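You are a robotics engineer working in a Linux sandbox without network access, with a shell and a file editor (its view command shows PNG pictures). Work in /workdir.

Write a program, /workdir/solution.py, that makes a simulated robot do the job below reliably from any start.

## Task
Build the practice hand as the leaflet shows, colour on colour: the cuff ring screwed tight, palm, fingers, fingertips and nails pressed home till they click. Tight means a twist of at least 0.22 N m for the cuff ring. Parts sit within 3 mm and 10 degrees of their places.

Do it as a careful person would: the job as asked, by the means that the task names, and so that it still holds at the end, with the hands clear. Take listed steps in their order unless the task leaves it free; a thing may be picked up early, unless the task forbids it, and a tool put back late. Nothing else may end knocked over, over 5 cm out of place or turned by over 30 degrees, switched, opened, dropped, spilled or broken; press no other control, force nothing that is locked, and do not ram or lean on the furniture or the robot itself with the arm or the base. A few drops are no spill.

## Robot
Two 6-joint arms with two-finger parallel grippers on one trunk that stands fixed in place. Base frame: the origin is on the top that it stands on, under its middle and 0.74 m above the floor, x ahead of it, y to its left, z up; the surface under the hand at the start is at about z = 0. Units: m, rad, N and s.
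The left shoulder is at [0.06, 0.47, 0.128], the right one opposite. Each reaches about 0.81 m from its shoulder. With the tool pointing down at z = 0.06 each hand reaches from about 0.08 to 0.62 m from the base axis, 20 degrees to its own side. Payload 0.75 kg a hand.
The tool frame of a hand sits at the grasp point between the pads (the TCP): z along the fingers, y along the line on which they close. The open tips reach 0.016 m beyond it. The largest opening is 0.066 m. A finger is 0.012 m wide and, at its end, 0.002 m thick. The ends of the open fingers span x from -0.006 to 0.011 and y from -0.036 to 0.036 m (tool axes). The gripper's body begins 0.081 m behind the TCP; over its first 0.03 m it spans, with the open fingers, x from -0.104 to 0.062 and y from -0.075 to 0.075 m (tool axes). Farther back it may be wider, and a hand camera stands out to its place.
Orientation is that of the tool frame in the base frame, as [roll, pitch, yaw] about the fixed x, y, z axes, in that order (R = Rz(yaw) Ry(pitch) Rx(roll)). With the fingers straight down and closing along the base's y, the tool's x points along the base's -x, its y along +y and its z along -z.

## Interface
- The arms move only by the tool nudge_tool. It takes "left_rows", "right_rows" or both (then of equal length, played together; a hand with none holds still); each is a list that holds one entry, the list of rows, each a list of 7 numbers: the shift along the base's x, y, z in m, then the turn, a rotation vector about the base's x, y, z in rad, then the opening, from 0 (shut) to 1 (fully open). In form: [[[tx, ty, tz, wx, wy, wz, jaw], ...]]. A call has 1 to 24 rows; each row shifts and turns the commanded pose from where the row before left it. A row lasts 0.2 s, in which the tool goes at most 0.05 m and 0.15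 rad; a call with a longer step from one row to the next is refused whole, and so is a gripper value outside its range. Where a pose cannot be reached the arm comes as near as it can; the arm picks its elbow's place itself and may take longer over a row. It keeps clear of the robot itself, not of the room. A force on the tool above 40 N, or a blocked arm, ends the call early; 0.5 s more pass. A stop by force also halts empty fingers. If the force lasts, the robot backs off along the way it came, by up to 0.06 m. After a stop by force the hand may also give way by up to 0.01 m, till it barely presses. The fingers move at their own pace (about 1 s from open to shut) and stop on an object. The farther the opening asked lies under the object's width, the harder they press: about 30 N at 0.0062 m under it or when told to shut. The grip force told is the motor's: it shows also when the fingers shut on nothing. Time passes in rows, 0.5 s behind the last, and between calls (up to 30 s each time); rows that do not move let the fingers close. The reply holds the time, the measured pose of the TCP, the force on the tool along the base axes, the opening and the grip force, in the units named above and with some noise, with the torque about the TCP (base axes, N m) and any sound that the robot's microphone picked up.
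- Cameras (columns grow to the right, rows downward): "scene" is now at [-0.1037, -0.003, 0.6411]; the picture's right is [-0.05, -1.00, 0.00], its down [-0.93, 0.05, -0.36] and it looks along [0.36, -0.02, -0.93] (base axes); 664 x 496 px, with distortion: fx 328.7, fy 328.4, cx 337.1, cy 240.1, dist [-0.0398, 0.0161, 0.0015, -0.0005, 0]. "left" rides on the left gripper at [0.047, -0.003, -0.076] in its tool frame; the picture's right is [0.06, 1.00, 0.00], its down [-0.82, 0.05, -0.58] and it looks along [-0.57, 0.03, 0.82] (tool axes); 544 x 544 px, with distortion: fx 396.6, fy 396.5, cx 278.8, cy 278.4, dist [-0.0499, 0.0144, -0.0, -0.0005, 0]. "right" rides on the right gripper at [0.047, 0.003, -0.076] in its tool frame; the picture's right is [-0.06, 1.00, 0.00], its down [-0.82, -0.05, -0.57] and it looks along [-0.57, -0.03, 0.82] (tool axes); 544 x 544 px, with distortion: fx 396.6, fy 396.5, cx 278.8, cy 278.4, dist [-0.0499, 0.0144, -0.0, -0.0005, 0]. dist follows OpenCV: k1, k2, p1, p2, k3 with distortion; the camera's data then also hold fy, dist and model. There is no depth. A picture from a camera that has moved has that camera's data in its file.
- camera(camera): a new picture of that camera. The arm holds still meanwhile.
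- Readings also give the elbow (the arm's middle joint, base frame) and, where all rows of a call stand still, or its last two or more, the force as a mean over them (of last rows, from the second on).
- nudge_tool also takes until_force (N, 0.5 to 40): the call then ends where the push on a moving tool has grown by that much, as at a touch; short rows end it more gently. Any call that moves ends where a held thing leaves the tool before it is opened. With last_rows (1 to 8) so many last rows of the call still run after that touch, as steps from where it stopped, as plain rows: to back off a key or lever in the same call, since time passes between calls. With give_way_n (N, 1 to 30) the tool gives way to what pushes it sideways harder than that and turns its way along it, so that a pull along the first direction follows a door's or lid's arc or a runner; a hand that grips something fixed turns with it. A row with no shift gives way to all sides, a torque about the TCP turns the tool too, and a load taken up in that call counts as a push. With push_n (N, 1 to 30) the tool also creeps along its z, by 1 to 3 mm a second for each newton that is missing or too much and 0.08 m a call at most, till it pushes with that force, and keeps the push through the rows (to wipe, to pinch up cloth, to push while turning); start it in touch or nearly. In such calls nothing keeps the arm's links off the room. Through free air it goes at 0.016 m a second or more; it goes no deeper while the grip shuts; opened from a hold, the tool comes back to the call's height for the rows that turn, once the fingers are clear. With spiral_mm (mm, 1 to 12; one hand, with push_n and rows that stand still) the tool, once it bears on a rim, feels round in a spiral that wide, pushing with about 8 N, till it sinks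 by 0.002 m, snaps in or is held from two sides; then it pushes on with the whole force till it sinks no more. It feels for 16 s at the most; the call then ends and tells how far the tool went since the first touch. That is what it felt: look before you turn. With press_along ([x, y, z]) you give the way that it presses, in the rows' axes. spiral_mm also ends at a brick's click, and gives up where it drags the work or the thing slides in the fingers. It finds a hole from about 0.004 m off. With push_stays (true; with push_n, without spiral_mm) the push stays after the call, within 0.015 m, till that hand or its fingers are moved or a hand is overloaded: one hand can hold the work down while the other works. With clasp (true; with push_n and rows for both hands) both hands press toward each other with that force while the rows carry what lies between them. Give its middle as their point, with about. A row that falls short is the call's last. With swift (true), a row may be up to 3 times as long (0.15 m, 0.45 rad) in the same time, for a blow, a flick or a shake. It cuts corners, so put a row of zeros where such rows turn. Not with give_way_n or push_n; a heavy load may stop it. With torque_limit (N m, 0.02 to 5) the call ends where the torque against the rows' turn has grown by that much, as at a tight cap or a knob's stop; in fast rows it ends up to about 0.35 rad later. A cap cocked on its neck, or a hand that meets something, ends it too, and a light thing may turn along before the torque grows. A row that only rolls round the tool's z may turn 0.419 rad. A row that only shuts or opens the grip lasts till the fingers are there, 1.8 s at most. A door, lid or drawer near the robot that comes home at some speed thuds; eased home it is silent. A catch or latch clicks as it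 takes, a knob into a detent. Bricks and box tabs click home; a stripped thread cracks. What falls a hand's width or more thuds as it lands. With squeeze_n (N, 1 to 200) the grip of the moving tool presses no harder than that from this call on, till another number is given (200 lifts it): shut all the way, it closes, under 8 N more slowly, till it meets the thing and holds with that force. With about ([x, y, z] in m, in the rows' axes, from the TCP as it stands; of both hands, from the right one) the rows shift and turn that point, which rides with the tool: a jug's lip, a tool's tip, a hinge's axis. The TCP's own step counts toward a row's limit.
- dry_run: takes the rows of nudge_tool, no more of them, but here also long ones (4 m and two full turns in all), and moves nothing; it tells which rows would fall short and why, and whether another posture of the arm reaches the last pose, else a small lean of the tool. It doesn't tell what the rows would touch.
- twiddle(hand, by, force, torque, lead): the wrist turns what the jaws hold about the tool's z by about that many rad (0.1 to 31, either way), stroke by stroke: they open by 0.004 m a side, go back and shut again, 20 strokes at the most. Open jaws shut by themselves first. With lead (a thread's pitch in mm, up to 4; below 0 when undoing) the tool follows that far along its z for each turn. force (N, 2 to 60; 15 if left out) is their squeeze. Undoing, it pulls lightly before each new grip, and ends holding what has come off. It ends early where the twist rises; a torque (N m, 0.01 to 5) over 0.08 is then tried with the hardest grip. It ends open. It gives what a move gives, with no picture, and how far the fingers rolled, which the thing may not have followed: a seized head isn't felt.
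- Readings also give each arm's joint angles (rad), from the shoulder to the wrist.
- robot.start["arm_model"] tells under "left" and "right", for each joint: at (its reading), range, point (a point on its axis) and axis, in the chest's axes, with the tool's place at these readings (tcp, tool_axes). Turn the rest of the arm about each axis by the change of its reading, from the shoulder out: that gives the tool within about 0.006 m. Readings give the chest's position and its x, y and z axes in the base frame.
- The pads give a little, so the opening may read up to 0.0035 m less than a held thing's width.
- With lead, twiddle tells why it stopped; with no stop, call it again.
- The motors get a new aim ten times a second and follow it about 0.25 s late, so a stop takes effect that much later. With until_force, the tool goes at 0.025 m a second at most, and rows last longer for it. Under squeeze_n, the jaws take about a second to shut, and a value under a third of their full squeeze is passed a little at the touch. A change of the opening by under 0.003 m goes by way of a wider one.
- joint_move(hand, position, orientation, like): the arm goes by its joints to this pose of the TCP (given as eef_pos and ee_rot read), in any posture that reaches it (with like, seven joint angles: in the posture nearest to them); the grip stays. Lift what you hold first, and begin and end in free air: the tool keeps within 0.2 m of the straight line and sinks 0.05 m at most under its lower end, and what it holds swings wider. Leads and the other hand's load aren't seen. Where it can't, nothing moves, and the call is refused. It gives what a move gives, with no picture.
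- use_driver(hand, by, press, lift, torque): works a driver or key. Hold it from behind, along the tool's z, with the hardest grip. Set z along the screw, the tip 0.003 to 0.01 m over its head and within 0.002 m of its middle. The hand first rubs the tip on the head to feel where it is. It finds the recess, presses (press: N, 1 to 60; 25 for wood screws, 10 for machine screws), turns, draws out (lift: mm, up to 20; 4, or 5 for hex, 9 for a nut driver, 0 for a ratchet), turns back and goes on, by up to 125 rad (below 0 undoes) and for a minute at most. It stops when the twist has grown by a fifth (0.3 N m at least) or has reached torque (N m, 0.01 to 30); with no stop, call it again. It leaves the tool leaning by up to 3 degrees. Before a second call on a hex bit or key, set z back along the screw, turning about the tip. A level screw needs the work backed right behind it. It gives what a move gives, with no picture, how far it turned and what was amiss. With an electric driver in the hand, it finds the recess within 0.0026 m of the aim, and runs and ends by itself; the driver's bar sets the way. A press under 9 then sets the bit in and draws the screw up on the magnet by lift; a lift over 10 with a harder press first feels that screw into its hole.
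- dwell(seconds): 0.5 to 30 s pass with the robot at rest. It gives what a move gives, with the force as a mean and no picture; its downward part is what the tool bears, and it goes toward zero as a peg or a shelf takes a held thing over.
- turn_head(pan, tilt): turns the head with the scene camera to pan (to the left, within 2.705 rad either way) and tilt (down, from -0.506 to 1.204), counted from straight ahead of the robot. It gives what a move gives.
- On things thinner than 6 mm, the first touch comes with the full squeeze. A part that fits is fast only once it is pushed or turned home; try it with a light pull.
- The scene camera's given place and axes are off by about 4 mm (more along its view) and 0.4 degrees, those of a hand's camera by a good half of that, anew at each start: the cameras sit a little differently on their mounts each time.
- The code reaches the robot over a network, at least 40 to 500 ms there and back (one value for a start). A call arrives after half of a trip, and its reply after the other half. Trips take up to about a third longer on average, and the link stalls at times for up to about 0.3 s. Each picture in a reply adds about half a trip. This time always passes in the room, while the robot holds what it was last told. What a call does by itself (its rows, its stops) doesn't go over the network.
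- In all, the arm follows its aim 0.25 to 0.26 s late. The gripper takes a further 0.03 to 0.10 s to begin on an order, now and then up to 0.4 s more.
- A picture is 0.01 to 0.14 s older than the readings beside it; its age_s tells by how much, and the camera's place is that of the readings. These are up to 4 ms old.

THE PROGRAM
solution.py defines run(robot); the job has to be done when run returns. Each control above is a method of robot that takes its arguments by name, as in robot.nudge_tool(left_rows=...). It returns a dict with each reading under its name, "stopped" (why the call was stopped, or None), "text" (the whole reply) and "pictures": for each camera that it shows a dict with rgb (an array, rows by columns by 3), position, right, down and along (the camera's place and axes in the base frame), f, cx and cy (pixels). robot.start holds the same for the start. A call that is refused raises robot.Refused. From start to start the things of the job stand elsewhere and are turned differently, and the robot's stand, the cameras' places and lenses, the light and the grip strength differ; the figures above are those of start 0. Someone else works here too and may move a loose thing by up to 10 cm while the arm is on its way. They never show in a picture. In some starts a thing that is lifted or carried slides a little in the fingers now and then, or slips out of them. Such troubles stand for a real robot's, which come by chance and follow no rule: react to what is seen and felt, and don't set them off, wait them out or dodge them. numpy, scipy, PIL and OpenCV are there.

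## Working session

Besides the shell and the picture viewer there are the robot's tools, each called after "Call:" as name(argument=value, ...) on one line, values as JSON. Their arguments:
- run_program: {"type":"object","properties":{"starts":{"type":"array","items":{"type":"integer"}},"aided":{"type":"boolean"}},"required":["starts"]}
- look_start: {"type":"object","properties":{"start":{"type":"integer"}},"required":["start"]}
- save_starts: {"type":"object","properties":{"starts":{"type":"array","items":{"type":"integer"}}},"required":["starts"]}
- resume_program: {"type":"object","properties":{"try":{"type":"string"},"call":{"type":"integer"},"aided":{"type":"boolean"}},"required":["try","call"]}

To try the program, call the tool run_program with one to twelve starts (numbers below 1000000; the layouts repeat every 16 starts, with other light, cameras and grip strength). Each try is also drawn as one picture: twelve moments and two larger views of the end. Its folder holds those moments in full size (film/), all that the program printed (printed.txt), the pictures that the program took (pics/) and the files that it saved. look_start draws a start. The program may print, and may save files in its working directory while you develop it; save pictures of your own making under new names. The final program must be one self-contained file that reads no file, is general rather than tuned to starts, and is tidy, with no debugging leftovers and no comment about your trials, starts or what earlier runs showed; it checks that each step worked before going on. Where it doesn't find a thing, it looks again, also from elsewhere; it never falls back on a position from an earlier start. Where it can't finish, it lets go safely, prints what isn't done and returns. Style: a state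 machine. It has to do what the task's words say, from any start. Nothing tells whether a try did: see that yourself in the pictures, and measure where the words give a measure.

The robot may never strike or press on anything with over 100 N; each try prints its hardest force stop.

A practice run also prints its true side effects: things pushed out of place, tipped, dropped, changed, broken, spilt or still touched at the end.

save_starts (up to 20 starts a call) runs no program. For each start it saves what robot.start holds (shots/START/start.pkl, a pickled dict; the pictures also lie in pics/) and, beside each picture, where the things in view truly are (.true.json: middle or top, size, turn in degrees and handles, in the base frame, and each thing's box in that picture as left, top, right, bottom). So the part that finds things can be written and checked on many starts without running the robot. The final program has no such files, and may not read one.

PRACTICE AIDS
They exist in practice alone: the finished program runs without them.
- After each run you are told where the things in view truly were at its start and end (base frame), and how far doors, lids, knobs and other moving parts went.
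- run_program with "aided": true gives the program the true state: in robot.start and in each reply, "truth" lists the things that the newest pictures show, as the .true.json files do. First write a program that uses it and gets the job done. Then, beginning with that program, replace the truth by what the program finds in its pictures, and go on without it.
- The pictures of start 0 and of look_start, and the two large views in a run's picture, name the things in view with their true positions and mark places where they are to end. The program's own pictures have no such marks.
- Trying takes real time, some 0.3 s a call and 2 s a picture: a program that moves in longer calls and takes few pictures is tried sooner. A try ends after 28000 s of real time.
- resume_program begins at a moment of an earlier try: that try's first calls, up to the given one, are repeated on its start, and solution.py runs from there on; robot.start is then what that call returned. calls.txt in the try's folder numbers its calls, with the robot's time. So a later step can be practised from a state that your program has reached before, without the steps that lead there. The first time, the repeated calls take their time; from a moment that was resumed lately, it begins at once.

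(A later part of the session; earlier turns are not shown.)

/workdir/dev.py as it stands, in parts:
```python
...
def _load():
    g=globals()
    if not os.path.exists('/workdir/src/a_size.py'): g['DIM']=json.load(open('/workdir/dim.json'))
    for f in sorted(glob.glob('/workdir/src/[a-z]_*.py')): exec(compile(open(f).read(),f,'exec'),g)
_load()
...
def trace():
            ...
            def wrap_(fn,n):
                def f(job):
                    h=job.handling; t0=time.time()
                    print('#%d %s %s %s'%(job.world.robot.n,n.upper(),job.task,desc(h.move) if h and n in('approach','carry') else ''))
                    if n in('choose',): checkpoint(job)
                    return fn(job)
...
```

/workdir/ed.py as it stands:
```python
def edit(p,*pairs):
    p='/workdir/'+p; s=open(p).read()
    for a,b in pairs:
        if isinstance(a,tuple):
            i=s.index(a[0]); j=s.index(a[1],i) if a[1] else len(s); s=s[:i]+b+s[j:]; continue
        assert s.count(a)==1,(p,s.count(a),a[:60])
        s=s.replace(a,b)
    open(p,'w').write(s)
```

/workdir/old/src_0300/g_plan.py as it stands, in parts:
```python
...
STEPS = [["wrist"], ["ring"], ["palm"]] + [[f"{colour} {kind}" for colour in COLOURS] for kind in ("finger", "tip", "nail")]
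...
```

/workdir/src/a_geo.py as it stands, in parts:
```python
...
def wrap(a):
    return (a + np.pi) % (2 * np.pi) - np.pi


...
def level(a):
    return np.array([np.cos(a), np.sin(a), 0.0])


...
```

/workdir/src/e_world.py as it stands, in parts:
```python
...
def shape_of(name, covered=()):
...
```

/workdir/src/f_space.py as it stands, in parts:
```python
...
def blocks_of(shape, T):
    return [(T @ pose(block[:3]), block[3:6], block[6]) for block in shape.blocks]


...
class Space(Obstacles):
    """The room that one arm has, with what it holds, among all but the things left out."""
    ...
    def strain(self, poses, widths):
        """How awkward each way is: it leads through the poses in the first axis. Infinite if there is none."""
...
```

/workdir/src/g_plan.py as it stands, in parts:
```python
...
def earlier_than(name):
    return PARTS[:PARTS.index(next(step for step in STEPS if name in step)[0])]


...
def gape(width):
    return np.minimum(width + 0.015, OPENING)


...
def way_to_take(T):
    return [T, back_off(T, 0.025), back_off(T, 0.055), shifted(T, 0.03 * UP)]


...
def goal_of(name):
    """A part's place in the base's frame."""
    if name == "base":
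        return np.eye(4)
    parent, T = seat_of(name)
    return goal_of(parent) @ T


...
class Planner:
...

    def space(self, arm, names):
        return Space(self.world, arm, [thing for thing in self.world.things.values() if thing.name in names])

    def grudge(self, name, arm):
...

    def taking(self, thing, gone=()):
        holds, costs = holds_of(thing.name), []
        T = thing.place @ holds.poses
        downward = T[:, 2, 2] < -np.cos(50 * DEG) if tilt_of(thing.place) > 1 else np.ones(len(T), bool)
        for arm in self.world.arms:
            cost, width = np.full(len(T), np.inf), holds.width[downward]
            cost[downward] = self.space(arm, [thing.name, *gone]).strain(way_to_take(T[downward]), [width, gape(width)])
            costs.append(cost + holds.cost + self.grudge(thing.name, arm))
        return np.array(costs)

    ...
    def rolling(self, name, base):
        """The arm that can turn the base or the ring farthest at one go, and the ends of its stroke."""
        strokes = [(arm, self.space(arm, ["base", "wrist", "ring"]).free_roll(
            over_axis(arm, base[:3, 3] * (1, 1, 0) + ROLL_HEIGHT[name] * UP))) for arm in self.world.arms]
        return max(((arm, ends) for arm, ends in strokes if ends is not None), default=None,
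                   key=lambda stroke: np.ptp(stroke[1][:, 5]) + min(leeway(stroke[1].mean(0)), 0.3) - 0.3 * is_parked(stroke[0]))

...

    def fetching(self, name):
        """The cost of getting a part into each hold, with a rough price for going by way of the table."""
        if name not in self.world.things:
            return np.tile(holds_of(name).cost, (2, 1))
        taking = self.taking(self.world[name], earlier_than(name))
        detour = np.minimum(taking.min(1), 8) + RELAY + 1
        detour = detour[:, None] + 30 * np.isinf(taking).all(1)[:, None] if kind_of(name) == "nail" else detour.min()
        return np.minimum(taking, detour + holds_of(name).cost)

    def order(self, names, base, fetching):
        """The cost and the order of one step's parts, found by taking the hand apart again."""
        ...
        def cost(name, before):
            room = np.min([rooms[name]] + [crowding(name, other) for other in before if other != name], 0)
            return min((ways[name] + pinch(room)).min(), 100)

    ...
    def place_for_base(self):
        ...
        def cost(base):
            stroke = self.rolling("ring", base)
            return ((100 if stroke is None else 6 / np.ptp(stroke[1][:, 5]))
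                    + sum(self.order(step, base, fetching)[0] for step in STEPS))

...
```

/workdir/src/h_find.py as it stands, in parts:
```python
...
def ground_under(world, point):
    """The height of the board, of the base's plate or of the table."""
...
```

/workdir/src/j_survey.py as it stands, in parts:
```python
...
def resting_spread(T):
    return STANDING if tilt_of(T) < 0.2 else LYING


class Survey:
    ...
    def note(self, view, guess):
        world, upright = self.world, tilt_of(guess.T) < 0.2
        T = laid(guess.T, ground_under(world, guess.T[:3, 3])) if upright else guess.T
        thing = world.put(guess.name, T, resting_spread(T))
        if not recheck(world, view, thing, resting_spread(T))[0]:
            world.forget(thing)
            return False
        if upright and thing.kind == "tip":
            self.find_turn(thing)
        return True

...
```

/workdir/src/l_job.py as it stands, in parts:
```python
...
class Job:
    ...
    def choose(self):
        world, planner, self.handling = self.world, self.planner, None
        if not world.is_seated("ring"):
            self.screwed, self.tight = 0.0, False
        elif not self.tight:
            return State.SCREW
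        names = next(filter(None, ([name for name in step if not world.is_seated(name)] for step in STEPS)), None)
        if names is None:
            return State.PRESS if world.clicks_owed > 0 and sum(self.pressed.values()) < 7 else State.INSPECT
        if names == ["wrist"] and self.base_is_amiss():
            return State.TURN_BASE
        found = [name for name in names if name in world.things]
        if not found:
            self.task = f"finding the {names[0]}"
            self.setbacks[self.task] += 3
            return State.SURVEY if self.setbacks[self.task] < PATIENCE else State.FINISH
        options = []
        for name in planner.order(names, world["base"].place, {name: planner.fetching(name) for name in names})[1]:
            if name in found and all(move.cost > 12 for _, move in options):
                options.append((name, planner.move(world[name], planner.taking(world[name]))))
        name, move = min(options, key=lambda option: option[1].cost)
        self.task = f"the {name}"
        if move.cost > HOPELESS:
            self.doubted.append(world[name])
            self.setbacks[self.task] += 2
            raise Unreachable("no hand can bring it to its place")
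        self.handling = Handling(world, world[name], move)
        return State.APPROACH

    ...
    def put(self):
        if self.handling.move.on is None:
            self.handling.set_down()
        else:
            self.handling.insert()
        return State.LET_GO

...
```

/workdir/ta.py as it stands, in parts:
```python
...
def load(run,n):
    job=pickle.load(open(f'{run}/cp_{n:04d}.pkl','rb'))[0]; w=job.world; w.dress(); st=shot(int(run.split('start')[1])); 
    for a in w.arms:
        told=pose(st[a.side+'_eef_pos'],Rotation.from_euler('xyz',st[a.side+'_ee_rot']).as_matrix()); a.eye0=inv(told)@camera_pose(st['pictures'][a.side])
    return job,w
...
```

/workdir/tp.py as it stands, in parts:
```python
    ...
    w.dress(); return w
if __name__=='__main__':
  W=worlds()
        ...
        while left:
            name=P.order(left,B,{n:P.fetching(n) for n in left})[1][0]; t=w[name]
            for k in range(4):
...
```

```bash
cd /workdir; cat > t.py <<'EOF'
from ed import edit
edit('src/g_plan.py',
('''    def space(self, arm, names):
        return Space(self.world, arm, [thing for thing in self.world.things.values() if thing.name in names])
''','''    def space(self, arm, gone, more=()):
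        return Space(self.world, arm, [thing for thing in self.world.things.values() if thing.name in gone], more)
'''),
('def taking(self, thing, gone=()):','def taking(self, thing, gone=(), more=()):'),
('''            cost[downward] = self.space(arm, [thing.name, *gone]).strain(way_to_take(T[downward]), [width, gape(width)])
''','''            space = self.space(arm, [thing.name, *gone], more)
            cost[downward] = space.strain(way_to_take(T[downward]), [width, gape(width)])
'''),
('''    def fetching(self, name):
        """The cost of getting a part into each hold, with a rough price for going by way of the table."""
''','''    def fetching(self, name, base=None):
        """The cost of getting a part into each hold, with a rough price for going by way of the table.
        With the base's pose, the hand as it is built by then stands in the way."""
'''),
('''        taking = self.taking(self.world[name], earlier_than(name))
''','''        built = [] if base is None else [block for part in earlier_than(name)
                                         for block in blocks_of(shape_of(part), base @ goal_of(part))]
        taking = self.taking(self.world[name], earlier_than(name), built)
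'''),
('''            stroke = self.rolling("ring", base)
            return ((100''','''            stroke = self.rolling("ring", base)
            fetching.update({name: self.fetching(name, base) for name in STEPS[-1]})
            return ((100'''))
edit('src/l_job.py',
('''        options = []
        for name in planner.order(names, world["base"].place, {name: planner.fetching(name) for name in names})[1]:
''','''        options, base = [], world["base"].place
        for name in planner.order(names, base, {name: planner.fetching(name, base) for name in names})[1]:
'''))
edit('tp.py',("P.fetching(n) for","P.fetching(n,B) for"))
edit('src/j_survey.py',
('''        thing = world.put(guess.name, T, resting_spread(T))
''','''        grounds = [ground_under(world, T[:3, 3] + 0.015 * level(a)) for a in SPINS]
        thing = world.put(guess.name, T, resting_spread(T) + np.eye(6)[2] * 0.6 * np.ptp(grounds))
'''))
EOF
python3 t.py; (python3 tp.py 0 1 2 3 5 7 > v/a.txt 2>&1 &  python3 tp.py 9 10 11 12 13 14 > v/b.txt 2>&1; wait); cat v/a.txt v/b.txt | grep -A1 "==" | cut -c1-200
```

```text
== 0 base [ 0.16 -0.01] 77 -> [ 0.16 -0.01] 17 26s sum 16.2
     ring:r 3.2 L0 b10
== 1 base [0.25 0.  ] -44 -> [0.25 0.  ] 106 18s sum 32.3
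     ring:r 6.1 L30 b220 | red tip:r 3.6 L12 b180 | purple nail:r 3.6 L24 b0 | yellow nail:r 5.9 L40 b0
== 2 base [0.13 0.05] 1 -> [0.13 0.05] 31 21s sum 17.5
     ring:l 3.2 L0 b110 | green tip:r 3.4 L12 b20
== 3 base [0.27 0.01] -141 -> [0.27 0.01] 69 18s sum 50.7
     ring:r 3.2 L0 b220 | green finger:l 15.9 L66 b280 ->(0.12,0.00) | green finger:l 0.7 L12 b180 | purple tip:l 8.0 L0 b0 | blue nail:r 9.2 L55 b270 ->(-0.10,-0.03) | blue nail:r 0.5 L24 b0 | purple
== 5 base [0.14 0.02] 179 -> [0.14 0.02] 59 22s sum 29.1
     ring:r 3.2 L0 b170 | green finger:l 11.2 L-15 b100 | blue finger:l 3.5 L24 b200
== 7 base [0.17 0.02] -102 -> [0.17 0.02] 18 20s sum 22.5
     ring:r 6.0 L30 b300 | yellow tip:r 3.0 L35 b80
== 9 base [ 0.19 -0.  ] 180 -> [ 0.19 -0.  ] 15 25s sum 23.1
     ring:r 3.2 L0 b80 | blue tip:l 7.1 L45 b300
== 10 base [0.3  0.01] 52 -> [0.3  0.01] 22 16s sum 31.6
     ring:r 3.2 L0 b0 | palm:r 8.1 L50 b90 ->(0.10,0.18) | palm:l 0.1 L0 b180 | purple nail:r 4.3 L24 b0
== 11 base [ 0.21 -0.09] -90 -> [ 0.21 -0.09] -30 18s sum 31.2
     ring:r 2.8 L0 b70 | palm:r 5.4 L-68 b270 | purple tip:r 2.6 L24 b330 | blue tip:l 7.5 L45 b230 ->(0.10,-0.24) | blue tip:r 1.2 L12 b180
== 12 base [ 0.09 -0.23] 93 -> [ 0.09 -0.23] -87 16s sum 31.5
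     ring:r 3.4 L0 b160 | palm:r 6.4 L-68 b90 | yellow finger:l 2.7 L45 b350 | blue tip:l 5.6 L24 b60 ->(0.29,-0.06) | blue tip:r 1.1 L24 b180
== 13 base [0.23 0.02] 168 -> [0.23 0.02] 18 20s sum 28.0
     ring:r 3.1 L0 b120 | blue tip:l 7.3 L35 b150 ->(0.30,0.21) | blue tip:l 1.1 L12 b0 | purple nail:r 3.5 L24 b0
== 14 base [ 0.22 -0.03] -83 -> [ 0.22 -0.03] -23 19s sum 35.8
     ring:r 3.1 L0 b140 | purple tip:l 2.6 L24 b350 | yellow tip:l 11.4 L-60 b190 | red tip:l 2.5 L24 b50 | yellow nail:r 7.5 L-34 b180
```

```bash
cd /workdir; cat > build.py <<'EOF'
"""build.py [out]: joins the src pieces into one file"""
import glob,json,sys,ast,builtins,textwrap
def text():
    D=json.load(open('/workdir/dim.json')); lines=[]
    for k,v in D.items():
        s=json.dumps(v).replace('-0.0,','0.0,').replace('[[','[(').replace(']]',')]').replace('], [','),\0(')
        s=s if '(' in s else '('+s[1:-1]+')'
        w=textwrap.wrap(('"%s": %s,'%(k,s)).replace(' ','\1').replace('\0',' '),116,subsequent_indent=' '*(len(k)+5),break_on_hyphens=False)
        lines+=['    '+x.replace('\1',' ') for x in w]
    size=open('/workdir/size_head.txt').read()+'DIM = {\n'+'\n'.join(lines)+'\n}\n'
    P=[open(f).read() for f in sorted(glob.glob('/workdir/src/[a-z]_*.py'))]
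    return open('/workdir/head.txt').read()+'\n\n'.join([P[0],size]+P[1:])
if __name__=='__main__':
    s=text(); t=ast.parse(s)
    N=[n for n in ast.walk(t)]
    defined={n.id for n in N if isinstance(n,ast.Name) and not isinstance(n.ctx,ast.Load)}|{n.name for n in N if isinstance(n,(ast.FunctionDef,ast.ClassDef,ast.ExceptHandler))}|{n.arg for n in N if isinstance(n,ast.arg)}|{a.asname or a.name for n in N if isinstance(n,(ast.Import,ast.ImportFrom)) for a in n.names}
    used={n.id for n in N if isinstance(n,ast.Name) and isinstance(n.ctx,ast.Load)}; attrs={n.attr for n in N if isinstance(n,ast.Attribute) and isinstance(n.ctx,ast.Load)}
    print('undefined',used-defined-set(dir(builtins))); print('unused',defined-used-attrs-{'_'})
    print('set only',{n.attr for n in N if isinstance(n,ast.Attribute) and not isinstance(n.ctx,ast.Load)}-attrs)
    own={n.attr for n in N if isinstance(n,ast.Attribute) and not isinstance(n.ctx,ast.Load)}|defined
    print('attrs?',{n.attr for n in N if isinstance(n,ast.Attribute) and n.attr not in own and isinstance(n.value,ast.Name) and n.value.id in('self','arm','world','thing','handling','planner','holds','space')})
    print(len(s.split('\n')),'lines; long:',sum(len(l)>125 for l in s.split('\n')))
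    open(sys.argv[1] if len(sys.argv)>1 else '/workdir/v/built.py','w').write(s)
EOF
cat > head.txt <<'EOF'
"""Builds the practice hand: wrist, cuff ring, palm, fingers, fingertips and nails, colour on colour.

The parts are found by fitting models of their shapes to the pictures. One filter holds their poses
together with the arms' own errors, so every look also calibrates the arm that takes it. The job
itself is the state machine Job at the end of this file.
"""
EOF
cat > size_head.txt <<'EOF'
# ---------------------------------------------------------------- sizes of the kit's parts and of the jaws (mm)

EOF
python3 build.py; cat solution.py; cp -r src old/src_0400
```

```text
undefined set()
unused {None, 'recover', 'survey', '__getitem__', 'turn_base', 'inspect', 'finish', 'ready', 'choose'}
set only {'colour', 'first', 'force'}
attrs? set()
2972 lines; long: 3
import sys; sys.path.insert(0,'/workdir')
import dev
def run(robot): dev.drive(robot,calls=1000)
```

```bash
cd /workdir; sed -i 's/calls=1000/calls=1200/' solution.py; rm -rf runs/00* runs/01* runs/02[0-5]* ; df -h /workdir | tail -1; du -sh runs
```

```text
/dev/vda        252G  2.4G   79G   3% /
781M	runs
```

Call:
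run_program(starts=[2,4,6,8,10,12,14,15], aided=true)

```text
start 2: the program ran to its end; ended at 1104 s after 823 calls; force stops 0; side effects: none; picture: runs/032_start2/film.png
truly, at the start (base frame, m): practice hand base middle [0.128, 0.052, 0.019], turned 1.0 degrees; wrist piece middle [0.248, 0.138, 0.025], turned 176.0 degrees; cuff ring middle [0.342, 0.307, 0.008], turned -101.0 degrees; palm piece middle [0.01, 0.251, 0.055], turned 69.0 degrees; red-banded finger middle [0.231, -0.282, 0.019], turned 123.0 degrees; red-banded fingertip middle [0.262, -0.235, 0.018], turned 112.0 degrees; red nail tip middle [0.165, 0.259, 0.03], turned 87.0 degrees; yellow-banded finger middle [0.096, -0.228, 0.035], turned -65.0 degrees; yellow-banded fingertip middle [0.014, -0.135, 0.02], turned 50.0 degrees; yellow nail tip middle [0.169, 0.355, 0.03], turned 87.0 degrees; green-banded finger middle [0.029, 0.109, 0.027], turned 41.0 degrees; green-banded fingertip middle [0.169, -0.037, 0.022], turned -103.0 degrees; green nail tip middle [0.162, 0.211, 0.03], turned 87.0 degrees; blue-banded finger middle [0.266, 0.069, 0.026], turned 66.0 degrees; blue-banded fingertip middle [0.251, -0.114, 0.021], turned -71.0 degrees; blue nail tip middle [0.16, 0.164, 0.03], turned 87.0 degrees
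truly, at the end (base frame, m): practice hand base middle [0.128, 0.052, 0.019], turned 1.0 degrees; wrist piece middle [0.129, 0.052, 0.05], turned 1.0 degrees; cuff ring middle [0.128, 0.052, 0.026], turned -162.0 degrees; palm piece middle [0.113, 0.053, 0.117], turned 1.0 degrees; red-banded finger middle [0.06, 0.051, 0.131], turned 1.0 degrees; red-banded fingertip middle [0.058, 0.051, 0.159], turned 1.0 degrees; red nail tip middle [0.057, 0.044, 0.173], turned 0.0 degrees; yellow-banded finger middle [0.092, 0.052, 0.183], turned 1.0 degrees; yellow-banded fingertip middle [0.09, 0.052, 0.219], turned 1.0 degrees; yellow nail tip middle [0.09, 0.046, 0.234], turned 0.0 degrees; green-banded finger middle [0.118, 0.052, 0.189], turned 1.0 degrees; green-banded fingertip middle [0.117, 0.052, 0.229], turned 2.0 degrees; green nail tip middle [0.117, 0.046, 0.246], turned 2.0 degrees; blue-banded finger middle [0.143, 0.053, 0.184], turned 2.0 degrees; blue-banded fingertip middle [0.144, 0.053, 0.221], turned 1.0 degrees; blue nail tip middle [0.144, 0.047, 0.237], turned 0.0 degrees
 seated 18 owed 0 tight True {'the green finger': 1, 'the blue tip': 1, 'the purple nail': 1, 'the red nail': 1, 'clearing the hands': 16} 823 calls 1876 s

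start 4: the program ran to its end; ended at 1461 s after 987 calls; force stops 0; side effects: none; picture: runs/032_start4/film.png
truly, at the start (base frame, m): practice hand base middle [0.225, -0.026, 0.019], turned 4.0 degrees; wrist piece middle [0.056, 0.197, 0.025], turned 24.0 degrees; cuff ring middle [0.03, -0.125, 0.008], turned -166.0 degrees; palm piece middle [0.36, -0.161, 0.055], turned 85.0 degrees; red-banded finger middle [0.37, 0.229, 0.019], turned -7.0 degrees; red-banded fingertip middle [0.291, 0.223, 0.028], turned -101.0 degrees; red nail tip middle [0.216, -0.295, 0.03], turned -89.0 degrees; yellow-banded finger middle [0.162, 0.073, 0.025], turned -55.0 degrees; yellow-banded fingertip middle [0.083, 0.291, 0.02], turned -168.0 degrees; yellow nail tip middle [0.218, -0.391, 0.03], turned -89.0 degrees; green-banded finger middle [0.279, 0.09, 0.027], turned 35.0 degrees; green-banded fingertip middle [0.373, 0.073, 0.022], turned -144.0 degrees; green nail tip middle [0.216, -0.247, 0.03], turned -89.0 degrees; blue-banded finger middle [0.352, -0.071, 0.026], turned 156.0 degrees; blue-banded fingertip middle [0.323, 0.316, 0.008], turned -80.0 degrees; blue nail tip middle [0.215, -0.199, 0.03], turned -89.0 degrees
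truly, at the end (base frame, m): practice hand base middle [0.224, -0.024, 0.019], turned -13.0 degrees; wrist piece middle [0.225, -0.024, 0.05], turned -13.0 degrees; cuff ring middle [0.224, -0.024, 0.026], turned 92.0 degrees; palm piece middle [0.209, -0.019, 0.117], turned -13.0 degrees; red-banded finger middle [0.158, -0.008, 0.131], turned -14.0 degrees; red-banded fingertip middle [0.155, -0.007, 0.159], turned -14.0 degrees; red nail tip middle [0.153, -0.013, 0.172], turned -14.0 degrees; yellow-banded finger middle [0.167, -0.17, 0.01], turned 143.0 degrees; yellow-banded fingertip middle [0.149, -0.201, 0.009], turned 143.0 degrees; yellow nail tip middle [0.136, -0.181, 0.005], turned 19.0 degrees; green-banded finger middle [0.214, -0.021, 0.189], turned -13.0 degrees; green-banded fingertip middle [0.213, -0.021, 0.229], turned -12.0 degrees; green nail tip middle [0.211, -0.027, 0.246], turned -11.0 degrees; blue-banded finger middle [0.238, -0.027, 0.184], turned -13.0 degrees; blue-banded fingertip middle [0.24, -0.027, 0.221], turned -17.0 degrees; blue nail tip middle [0.237, -0.033, 0.237], turned -16.0 degrees
 seated 17 owed 1 tight True {'the palm': 1, 'the red finger': 1, 'the yellow tip': 1, 'the purple nail': 2, 'the yellow nail': 8, 'clearing the hands': 16} 987 calls 2450 s

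start 6: the program ran to its end; ended at 1951 s after 1201 calls; force stops 0; side effects: none; picture: runs/032_start6/film.png
truly, at the start (base frame, m): practice hand base middle [0.197, 0.04, 0.019], turned -90.0 degrees; wrist piece middle [0.014, 0.193, 0.025], turned -1.0 degrees; cuff ring middle [0.096, 0.151, 0.008], turned -80.0 degrees; palm piece middle [0.133, -0.238, 0.055], turned -86.0 degrees; red-banded finger middle [0.115, 0.228, 0.019], turned 162.0 degrees; red-banded fingertip middle [0.329, 0.003, 0.018], turned 134.0 degrees; red nail tip middle [0.248, -0.211, 0.03], turned -75.0 degrees; yellow-banded finger middle [0.319, 0.206, 0.035], turned 55.0 degrees; yellow-banded fingertip middle [0.306, 0.465, 0.02], turned -65.0 degrees; yellow nail tip middle [0.273, -0.304, 0.03], turned -75.0 degrees; green-banded finger middle [0.274, 0.158, 0.037], turned 179.0 degrees; green-banded fingertip middle [0.383, 0.465, 0.022], turned 41.0 degrees; green nail tip middle [0.236, -0.165, 0.03], turned -75.0 degrees; blue-banded finger middle [0.296, 0.252, 0.036], turned 39.0 degrees; blue-banded fingertip middle [0.317, 0.097, 0.021], turned -8.0 degrees; blue nail tip middle [0.224, -0.118, 0.03], turned -75.0 degrees
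truly, at the end (base frame, m): practice hand base middle [0.186, 0.043, 0.019], turned 37.0 degrees; wrist piece middle [0.187, 0.043, 0.05], turned 36.0 degrees; cuff ring middle [0.186, 0.043, 0.026], turned 141.0 degrees; palm piece middle [0.173, 0.035, 0.117], turned 35.0 degrees; red-banded finger middle [0.131, 0.003, 0.131], turned 36.0 degrees; red-banded fingertip middle [0.129, 0.002, 0.159], turned 36.0 degrees; red nail tip middle [0.253, -0.164, 0.016], turned 109.0 degrees; yellow-banded finger middle [0.157, 0.022, 0.183], turned 36.0 degrees; yellow-banded fingertip middle [0.155, 0.021, 0.219], turned 35.0 degrees; yellow nail tip middle [0.226, -0.102, 0.013], turned -176.0 degrees; green-banded finger middle [0.178, 0.037, 0.189], turned 35.0 degrees; green-banded fingertip middle [0.177, 0.036, 0.229], turned 35.0 degrees; green nail tip middle [0.177, 0.029, 0.248], turned 33.0 degrees; blue-banded finger middle [0.198, 0.051, 0.184], turned 36.0 degrees; blue-banded fingertip middle [0.199, 0.052, 0.221], turned 35.0 degrees; blue nail tip middle [0.203, 0.048, 0.237], turned 36.0 degrees
stopped seated 15 owed 0 tight True {'the palm': 1, 'the purple finger': 1, 'the red nail': 3, 'the purple nail': 1, 'the yellow nail': 2, 'the green nail': 2} 1201 calls 2885 s

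start 8: the program ran to its end; ended at 1322 s after 985 calls; force stops 0; side effects: none; picture: runs/032_start8/film.png
truly, at the start (base frame, m): practice hand base middle [0.211, 0.017, 0.019], turned 8.0 degrees; wrist piece middle [0.059, 0.199, 0.025], turned -80.0 degrees; cuff ring middle [0.075, -0.132, 0.008], turned -136.0 degrees; palm piece middle [0.331, -0.139, 0.055], turned -2.0 degrees; red-banded finger middle [0.119, 0.254, 0.019], turned -90.0 degrees; red-banded fingertip middle [0.189, 0.464, 0.018], turned 10.0 degrees; red nail tip middle [0.236, -0.224, 0.03], turned -57.0 degrees; yellow-banded finger middle [0.318, 0.435, 0.025], turned 70.0 degrees; yellow-banded fingertip middle [0.162, 0.347, 0.02], turned -74.0 degrees; green-banded finger middle [0.353, 0.049, 0.027], turned 158.0 degrees; green-banded fingertip middle [0.263, 0.289, 0.032], turned -130.0 degrees; blue-banded finger middle [0.257, 0.126, 0.026], turned 134.0 degrees; blue-banded fingertip middle [0.098, 0.026, 0.021], turned 69.0 degrees; purple-banded finger middle [0.339, 0.185, 0.02], turned -165.0 degrees; purple-banded fingertip middle [0.249, 0.376, 0.028], turned -143.0 degrees; finger board middle [0.247, 0.285, 0.009], turned -90.0 degrees
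truly, at the end (base frame, m): practice hand base middle [0.211, 0.016, 0.019], turned 29.0 degrees; wrist piece middle [0.211, 0.016, 0.05], turned 29.0 degrees; cuff ring middle [0.211, 0.016, 0.026], turned -39.0 degrees; palm piece middle [0.197, 0.009, 0.117], turned 29.0 degrees; red-banded finger middle [0.152, -0.017, 0.131], turned 29.0 degrees; red-banded fingertip middle [0.149, -0.019, 0.159], turned 30.0 degrees; red nail tip middle [0.152, -0.024, 0.172], turned 29.0 degrees; yellow-banded finger middle [0.179, -0.002, 0.183], turned 29.0 degrees; yellow-banded fingertip middle [0.178, -0.003, 0.219], turned 28.0 degrees; yellow nail tip middle [0.18, -0.008, 0.234], turned 31.0 degrees; green-banded finger middle [0.202, 0.011, 0.189], turned 28.0 degrees; green-banded fingertip middle [0.201, 0.01, 0.229], turned 28.0 degrees; green nail tip middle [0.204, 0.005, 0.247], turned 28.0 degrees; blue-banded finger middle [0.224, 0.023, 0.184], turned 29.0 degrees; blue-banded fingertip middle [0.225, 0.023, 0.221], turned 29.0 degrees; blue nail tip middle [0.228, 0.019, 0.237], turned 29.0 degrees
 seated 18 owed 0 tight True {'the wrist': 1, 'the palm': 3, 'the purple finger': 1, 'the green nail': 1, 'the yellow nail': 1, 'clearing the hands': 16} 985 calls 2237 s

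start 10: the program ran to its end; ended at 1862 s after 1201 calls; force stops 0; side effects: none; picture: runs/032_start10/film.png
truly, at the start (base frame, m): practice hand base middle [0.298, 0.005, 0.019], turned 52.0 degrees; wrist piece middle [0.101, 0.191, 0.025], turned -48.0 degrees; cuff ring middle [0.027, -0.16, 0.008], turned 116.0 degrees; palm piece middle [0.367, -0.291, 0.013], turned -108.0 degrees; red-banded finger middle [0.339, 0.416, 0.019], turned 73.0 degrees; red-banded fingertip middle [0.419, 0.253, 0.018], turned 0.0 degrees; red nail tip middle [0.187, -0.256, 0.03], turned -90.0 degrees; yellow-banded finger middle [0.13, 0.056, 0.025], turned -77.0 degrees; yellow-banded fingertip middle [0.189, 0.379, 0.02], turned 87.0 degrees; yellow nail tip middle [0.188, -0.352, 0.03], turned -90.0 degrees; green-banded finger middle [0.112, 0.299, 0.027], turned -157.0 degrees; green-banded fingertip middle [0.335, 0.163, 0.022], turned 112.0 degrees; green nail tip middle [0.187, -0.208, 0.03], turned -90.0 degrees; blue-banded finger middle [0.111, -0.05, 0.026], turned 151.0 degrees; blue-banded fingertip middle [0.16, 0.01, 0.021], turned -170.0 degrees; blue nail tip middle [0.187, -0.16, 0.03], turned -90.0 degrees
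truly, at the end (base frame, m): practice hand base middle [0.298, 0.004, 0.019], turned 50.0 degrees; wrist piece middle [0.298, 0.004, 0.05], turned 49.0 degrees; cuff ring middle [0.298, 0.004, 0.026], turned 155.0 degrees; palm piece middle [0.287, -0.008, 0.117], turned 49.0 degrees; red-banded finger middle [0.253, -0.048, 0.131], turned 49.0 degrees; red-banded fingertip middle [0.251, -0.05, 0.159], turned 47.0 degrees; red nail tip middle [0.256, -0.054, 0.172], turned 48.0 degrees; yellow-banded finger middle [0.274, -0.024, 0.183], turned 50.0 degrees; yellow-banded fingertip middle [0.273, -0.026, 0.219], turned 50.0 degrees; yellow nail tip middle [0.278, -0.029, 0.234], turned 53.0 degrees; green-banded finger middle [0.291, -0.005, 0.189], turned 50.0 degrees; green-banded fingertip middle [0.29, -0.005, 0.229], turned 50.0 degrees; green nail tip middle [0.293, -0.011, 0.247], turned 48.0 degrees; blue-banded finger middle [0.307, 0.014, 0.184], turned 49.0 degrees; blue-banded fingertip middle [0.308, 0.015, 0.221], turned 49.0 degrees; blue nail tip middle [0.312, 0.012, 0.237], turned 49.0 degrees
stopped seated 16 owed -1 tight True {'the ring': 1, 'the palm': 2, 'the purple finger': 1, 'the yellow tip': 1, 'the green nail': 6, 'the purple nail': 4, 'the red nail': 1} 1201 calls 2786 s

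start 12: the program ran to its end; ended at 1177 s after 840 calls; force stops 0; side effects: none; picture: runs/032_start12/film.png
truly, at the start (base frame, m): practice hand base middle [0.092, -0.229, 0.019], turned 93.0 degrees; wrist piece middle [0.137, 0.161, 0.025], turned 122.0 degrees; cuff ring middle [0.388, -0.252, 0.008], turned 116.0 degrees; palm piece middle [0.362, -0.392, 0.014], turned 72.0 degrees; red-banded finger middle [0.359, 0.318, 0.019], turned 48.0 degrees; red-banded fingertip middle [0.053, 0.227, 0.018], turned -162.0 degrees; red nail tip middle [0.199, -0.276, 0.03], turned -91.0 degrees; yellow-banded finger middle [0.387, 0.374, 0.025], turned -21.0 degrees; yellow-banded fingertip middle [0.237, -0.009, 0.02], turned 88.0 degrees; yellow nail tip middle [0.197, -0.372, 0.03], turned -91.0 degrees; green-banded finger middle [0.121, -0.001, 0.027], turned 130.0 degrees; green-banded fingertip middle [0.067, 0.184, 0.022], turned 4.0 degrees; green nail tip middle [0.2, -0.228, 0.03], turned -91.0 degrees; blue-banded finger middle [0.178, -0.012, 0.026], turned 60.0 degrees; blue-banded fingertip middle [0.138, 0.343, 0.021], turned 100.0 degrees; blue nail tip middle [0.201, -0.18, 0.03], turned -91.0 degrees
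truly, at the end (base frame, m): practice hand base middle [0.091, -0.23, 0.019], turned -85.0 degrees; wrist piece middle [0.091, -0.23, 0.05], turned -85.0 degrees; cuff ring middle [0.091, -0.23, 0.026], turned -16.0 degrees; palm piece middle [0.09, -0.214, 0.117], turned -85.0 degrees; red-banded finger middle [0.085, -0.162, 0.131], turned -85.0 degrees; red-banded fingertip middle [0.053, 0.227, 0.018], turned -162.0 degrees; red nail tip middle [0.199, -0.276, 0.03], turned -91.0 degrees; yellow-banded finger middle [0.087, -0.194, 0.183], turned -86.0 degrees; yellow-banded fingertip middle [0.237, -0.009, 0.02], turned 88.0 degrees; yellow nail tip middle [0.197, -0.372, 0.03], turned -91.0 degrees; green-banded finger middle [0.09, -0.219, 0.189], turned -85.0 degrees; green-banded fingertip middle [0.09, -0.219, 0.229], turned -85.0 degrees; green nail tip middle [0.2, -0.228, 0.03], turned -91.0 degrees; blue-banded finger middle [0.092, -0.244, 0.184], turned -85.0 degrees; blue-banded fingertip middle [0.263, 0.058, 0.021], turned -101.0 degrees; blue nail tip middle [0.201, -0.18, 0.03], turned -91.0 degrees
 seated 10 owed 0 tight True {'the red finger': 2, 'the yellow finger': 2, 'the blue tip': 8, 'clearing the hands': 16} 840 calls 1935 s

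start 14: the program ran to its end; ended at 1371 s after 980 calls; force stops 0; side effects: none; picture: runs/032_start14/film.png
truly, at the start (base frame, m): practice hand base middle [0.229, -0.015, 0.019], turned -87.0 degrees; wrist piece middle [0.017, 0.242, 0.025], turned 124.0 degrees; cuff ring middle [0.063, -0.283, 0.008], turned -13.0 degrees; palm piece middle [0.289, -0.287, 0.055], turned 49.0 degrees; red-banded finger middle [0.121, 0.047, 0.019], turned 84.0 degrees; red-banded fingertip middle [0.286, 0.156, 0.028], turned -65.0 degrees; red nail tip middle [0.156, -0.28, 0.03], turned -94.0 degrees; yellow-banded finger middle [0.179, 0.108, 0.025], turned 150.0 degrees; yellow-banded fingertip middle [0.165, 0.212, 0.008], turned 90.0 degrees; yellow nail tip middle [0.15, -0.375, 0.03], turned -94.0 degrees; green-banded finger middle [0.344, 0.092, 0.027], turned 177.0 degrees; green-banded fingertip middle [0.336, 0.432, 0.022], turned -109.0 degrees; green nail tip middle [0.16, -0.232, 0.03], turned -94.0 degrees; blue-banded finger middle [0.298, 0.078, 0.026], turned -153.0 degrees; blue-banded fingertip middle [0.058, 0.085, 0.021], turned 126.0 degrees; blue nail tip middle [0.164, -0.184, 0.03], turned -94.0 degrees
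truly, at the end (base frame, m): practice hand base middle [0.231, -0.019, 0.019], turned -45.0 degrees; wrist piece middle [0.231, -0.019, 0.05], turned -46.0 degrees; cuff ring middle [0.231, -0.019, 0.026], turned 131.0 degrees; palm piece middle [0.22, -0.006, 0.117], turned -45.0 degrees; red-banded finger middle [0.183, 0.03, 0.131], turned -45.0 degrees; red-banded fingertip middle [0.181, 0.032, 0.159], turned -44.0 degrees; red nail tip middle [0.126, -0.287, 0.01], turned -84.0 degrees; yellow-banded finger middle [0.205, 0.007, 0.183], turned -43.0 degrees; yellow-banded fingertip middle [0.203, 0.009, 0.219], turned -45.0 degrees; yellow nail tip middle [0.149, -0.383, 0.03], turned -93.0 degrees; green-banded finger middle [0.223, -0.011, 0.189], turned -45.0 degrees; green-banded fingertip middle [0.222, -0.01, 0.229], turned -45.0 degrees; green nail tip middle [0.218, -0.015, 0.247], turned -46.0 degrees; blue-banded finger middle [0.241, -0.029, 0.184], turned -45.0 degrees; blue-banded fingertip middle [0.241, -0.03, 0.221], turned -45.0 degrees; blue nail tip middle [0.237, -0.034, 0.237], turned -43.0 degrees
 seated 16 owed 0 tight True {'the ring': 1, 'the green finger': 1, 'the yellow tip': 3.5, 'the purple nail': 2, 'the red nail': 9, 'clearing the hands': 16} 980 calls 2233 s

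start 15: the program ran to its end; ended at 2090 s after 1201 calls; force stops 1, the hardest at 44 N; side effects: none; picture: runs/032_start15/film.png
truly, at the start (base frame, m): practice hand base middle [0.203, -0.024, 0.019], turned 91.0 degrees; wrist piece middle [0.061, 0.153, 0.025], turned -155.0 degrees; cuff ring middle [0.128, -0.218, 0.008], turned 164.0 degrees; palm piece middle [0.341, -0.055, 0.055], turned 26.0 degrees; red-banded finger middle [0.143, 0.346, 0.019], turned -120.0 degrees; red-banded fingertip middle [0.328, 0.31, 0.018], turned -121.0 degrees; red nail tip middle [0.301, -0.267, 0.03], turned -82.0 degrees; yellow-banded finger middle [0.093, 0.056, 0.025], turned -6.0 degrees; yellow-banded fingertip middle [0.37, 0.386, 0.02], turned 54.0 degrees; yellow nail tip middle [0.314, -0.362, 0.03], turned -82.0 degrees; green-banded finger middle [0.132, 0.279, 0.027], turned -120.0 degrees; green-banded fingertip middle [0.206, 0.296, 0.032], turned -11.0 degrees; green nail tip middle [0.295, -0.219, 0.03], turned -82.0 degrees; blue-banded finger middle [0.363, 0.267, 0.026], turned -91.0 degrees; blue-banded fingertip middle [0.033, 0.225, 0.021], turned 28.0 degrees; blue nail tip middle [0.288, -0.172, 0.03], turned -82.0 degrees
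truly, at the end (base frame, m): practice hand base middle [0.143, -0.114, 0.019], turned -176.0 degrees; wrist piece middle [0.144, -0.114, 0.05], turned -176.0 degrees; cuff ring middle [0.143, -0.114, 0.026], turned -7.0 degrees; palm piece middle [0.163, -0.027, 0.028], turned -178.0 degrees; red-banded finger middle [0.215, -0.011, 0.025], turned -178.0 degrees; red-banded fingertip middle [0.217, 0.017, 0.022], turned -178.0 degrees; red nail tip middle [0.215, 0.03, 0.013], turned -175.0 degrees; yellow-banded finger middle [0.181, 0.039, 0.018], turned -178.0 degrees; yellow-banded fingertip middle [0.182, 0.075, 0.013], turned -178.0 degrees; yellow nail tip middle [0.18, 0.09, 0.005], turned -173.0 degrees; green-banded finger middle [0.24, -0.069, 0.009], turned 43.0 degrees; blue-banded finger middle [0.124, 0.082, 0.009], turned -169.0 degrees; blue-banded fingertip middle [0.116, 0.118, 0.008], turned -169.0 degrees; blue nail tip middle [0.085, -0.029, 0.003], turned -146.0 degrees; purple-banded finger middle [0.116, 0.021, 0.008], turned -173.0 degrees; purple-banded fingertip middle [0.11, 0.05, 0.008], turned -173.0 degrees
stopped seated 1 owed -10 tight True {'the base': 3, 'the red finger': 1, 'the purple tip': 1, 'the yellow tip': 1, 'the yellow nail': 1, 'the red nail': 1, 'the last look': 3} 1201 calls 3088 s
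```

```bash
cd /workdir; python3 lg.py 032_start2 -b | grep -v "APPROACH\|let_go" ; echo; python3 lg.py 032_start8 -b | grep -v "APPROACH\|let_go"
```

```text
#0 READY finding the parts
#140 SCREW the ring
#163 SCREW the ring
#186 SCREW the ring
   [199 nudge_tool] stopped in row 6 (left hand): the torque grew by the amount asked; RESET
  SLID 255 purple finger [-0.9,0.7,-0.1,-5.5,0.6,-0.2]
  SLID 672 purple nail [0,0.1,-0.2,-0.5,1.3,0.6]
  SLID 701 blue nail [-0.4,0.6,1.3,-2.4,0.3,-1.6]
  SLID 703 blue nail [0.1,0,-0.5,0,0.6,-0.7]
  SLID 731 yellow nail [-0.1,-1.2,1.1,1.4,2.4,-3.8]
  SLID 775 red nail [-0.1,0.4,1.9,-0.1,2.9,-2.7]
  SLID 777 red nail [0.1,-0.1,1.6,1,3.7,0.9]
the red nail: the red nail is not where it was
#789 RECOVER the red nail
#803 INSPECT the red nail
#819 FINISH the last look
The hand is built.

#0 READY finding the parts
    run missing [] bad [('finger board',[-1,-1,-0.8],178,0)]
#76 TURN_BASE finding the parts
#207 SCREW the ring
#228 SCREW the ring
#252 SCREW the ring
   [265 nudge_tool] stopped in row 6 (left hand): the torque grew by the amount asked; RESET
the palm: the palm is not where it was
#314 RECOVER the palm
the palm: the palm is not where it was
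#317 RECOVER the palm
    run missing [] bad [('finger board',[2.2,1.6,-0.9],-180,0),('base',[3.1,1.3,-6.3],0,0)]
  SLID 742 green nail [0.4,0.1,0.4,-0.7,3.9,1.4]
  SLID 767 green nail [-0.7,-0.2,1.8,0.1,-0.2,-0.2]
  SLID 856 purple nail [-0.2,-1.3,0.4,2.4,1.5,-2.8]
  SLID 860 purple nail [-0.3,0.2,0.3,-1.2,-0.6,-1]
  SLID 886 green nail [-0.7,-2.3,1.3,5,-0.6,-2]
  SLID 917 yellow nail [-2.4,-1.9,4.9,4.4,-9.2,-1.1]
    lift False in hand [-2.1,-2,5.4,4.3,-9.2,-2.1] w2.5
  SLID 919 yellow nail [1.6,0.8,-3.3,-2.4,10.3,-1.9]
  SLID 922 yellow nail [-0.2,-0.8,0.7,2.5,1,5.3]
the yellow nail: the yellow nail is not where it was
#934 RECOVER the yellow nail
    run missing [] bad [('finger board',[2.4,1.5,-0.9],-180,0),('base',[3.9,1.4,-6.5],0,0),('wrist',[3.9,1.2,-6.4],0,0),('purple nail',[-8.2,296.2,186.5],86,0)]
  SLID 957 red nail [0.1,-1.9,0.3,3,-0.6,-1.2]
  SLID 959 red nail [-0.1,0.5,0.8,-1.5,0.5,-4.3]
#971 INSPECT the red nail
#981 FINISH the last look
The hand is built.
```

```bash
cd /workdir; python3 lg.py 032_start4 -b | grep -v "let_go" | tail -60
```

```text
#252 APPROACH the palm r 0.4 L24 b0
#288 APPROACH the purple finger r 1.3 L24 b0
#320 APPROACH the blue finger r 0.9 L24 b0
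#348 APPROACH the green finger r 1.3 L24 b0
#378 APPROACH the yellow finger r 1.1 L0 b180
#410 APPROACH the red finger l 5.1 L12 b180 ->(0.08,0.11)
#436 APPROACH the red finger l 1.6 L12 b350
#463 APPROACH the purple tip l 1.6 L24 b0
#491 APPROACH the blue tip l 8.2 L-60 b190
  SLID 504 blue tip [5.4,0.3,6.2,2.9,14.9,-2.5]
    lift False in hand [5.1,0.6,4.8,2.6,15,-3] w15.4
  SLID 506 blue tip [-5.1,-0.6,-7,0.6,-15.2,1]
#524 APPROACH the green tip l 1 L24 b0
#552 APPROACH the yellow tip l 1.2 L12 b0
   [579 nudge_tool] heard: pop
   [585 nudge_tool] left hand out of reach,approached as far as the arm can: row 1 (row 1: the arm can't take that pose from this posture; short by 0 m and 0.052 rad)
the yellow tip: the left arm would meet the robot
#586 RECOVER the yellow tip
    run missing [] bad [('base',[-6,-1,-6.4],1,0),('yellow finger',[-5.5,-2.3,-4.8],0,0),('wrist',[-5.9,-0.8,-6.3],2,0),('blue finger',[-5.4,-1.1,-4.8],2,0),('palm',[-5.6
#591 APPROACH the red tip l 1.1 L24 b330
#630 APPROACH the purple nail r 1.8 L-12 b0
the purple nail: the purple nail is not where it was
#637 RECOVER the purple nail
    run missing [] bad [('base',[-5.6,-1.4,-6.5],0,0),('red finger',[-5.2,-1.9,-4.7],1,0),('wrist',[-5.5,-1.2,-6.3],1,0),('blue finger',[-5.1,-1.5,-4.8],1,0),('palm',[-5.
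#645 APPROACH the purple nail r 0.8 L0 b180
the purple nail: the purple nail is not where it was
#648 RECOVER the purple nail
    run missing [] bad [('base',[-5.6,-1.3,-6.5],0,0),('red finger',[-5.2,-1.9,-4.7],1,0),('wrist',[-5.5,-1.1,-6.3],1,0),('blue finger',[-5.1,-1.6,-4.8],1,0),('palm',[-5.
#655 APPROACH the purple nail r 1.6 L8 b0
  SLID 668 purple nail [-0.3,-2.2,0,5.4,1.5,-1.3]
#690 APPROACH the blue nail r 0.4 L24 b0
  SLID 702 blue nail [-0.1,-1.4,0.8,1.3,1,-5]
  SLID 704 blue nail [-0.6,-0.1,2.1,0.7,3,1]
#727 APPROACH the green nail r 0.5 L24 b0
  SLID 742 green nail [-1,-1.6,3.3,2.4,1.7,-1.2]
  SLID 744 green nail [-8.1,0.2,3,-0.8,-18,1.4]
  SLID 746 green nail [8,-0.5,-2.4,2.5,18.6,-1.1]
#765 APPROACH the yellow nail r 0.4 L24 b0
  SLID 779 yellow nail [-0.5,-0.2,1.6,1.1,3.1,2]
  SLID 781 yellow nail [-0.1,-0.1,0.3,0.3,1.1,0.2]
  SLID 808 yellow nail [-3.4,0.6,2.9,-1.8,-11.6,-3.4]
  SLID 822 yellow nail [-0.1,-0.7,0.2,2.4,0.5,4.5]
  SLID 834 yellow nail [-1.2,0.3,5,0.2,-11.9,2.3]
the yellow nail: the yellow nail does not go in
#881 RECOVER the yellow nail
   [885 nudge_tool] heard: pop
  SLID 886 yellow nail [-5.3,-0.7,3.8,1.8,-12.4,-10.6]
  SLID 888 yellow nail [-12,0.2,-1.9,-0.9,-24.4,1.6]
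  SLID 890 yellow nail [4.4,0,2.6,1.8,2.6,-5.6]
the yellow nail: the yellow nail is not where it was
#900 RECOVER the yellow nail
    run missing [] bad [('base',[-5.2,-1.2,-6.5],1,0),('red finger',[-5.1,-1.8,-5],1,0),('green finger',[-5.3,-1.4,-4.5],1,0),('yellow finger',[16.9,153.2,168],0,-93),('w
#937 APPROACH the red nail r 0.3 L24 b0
the yellow nail: no hand can bring it to its place
#970 RECOVER the yellow nail
    run missing [] bad [('base',[-3.6,-0.8,-6.6],1,0),('yellow finger',[18.4,153.6,167.9],0,-93),('wrist',[-4.6,-0.6,-6.4],0,0),('yellow tip',[34.1,185.2,208.8],0,-93),('
the yellow nail: no hand can bring it to its place
#980 RECOVER the yellow nail
#983 FINISH the yellow nail
Not done: yellow nail,a part has not clicked
```

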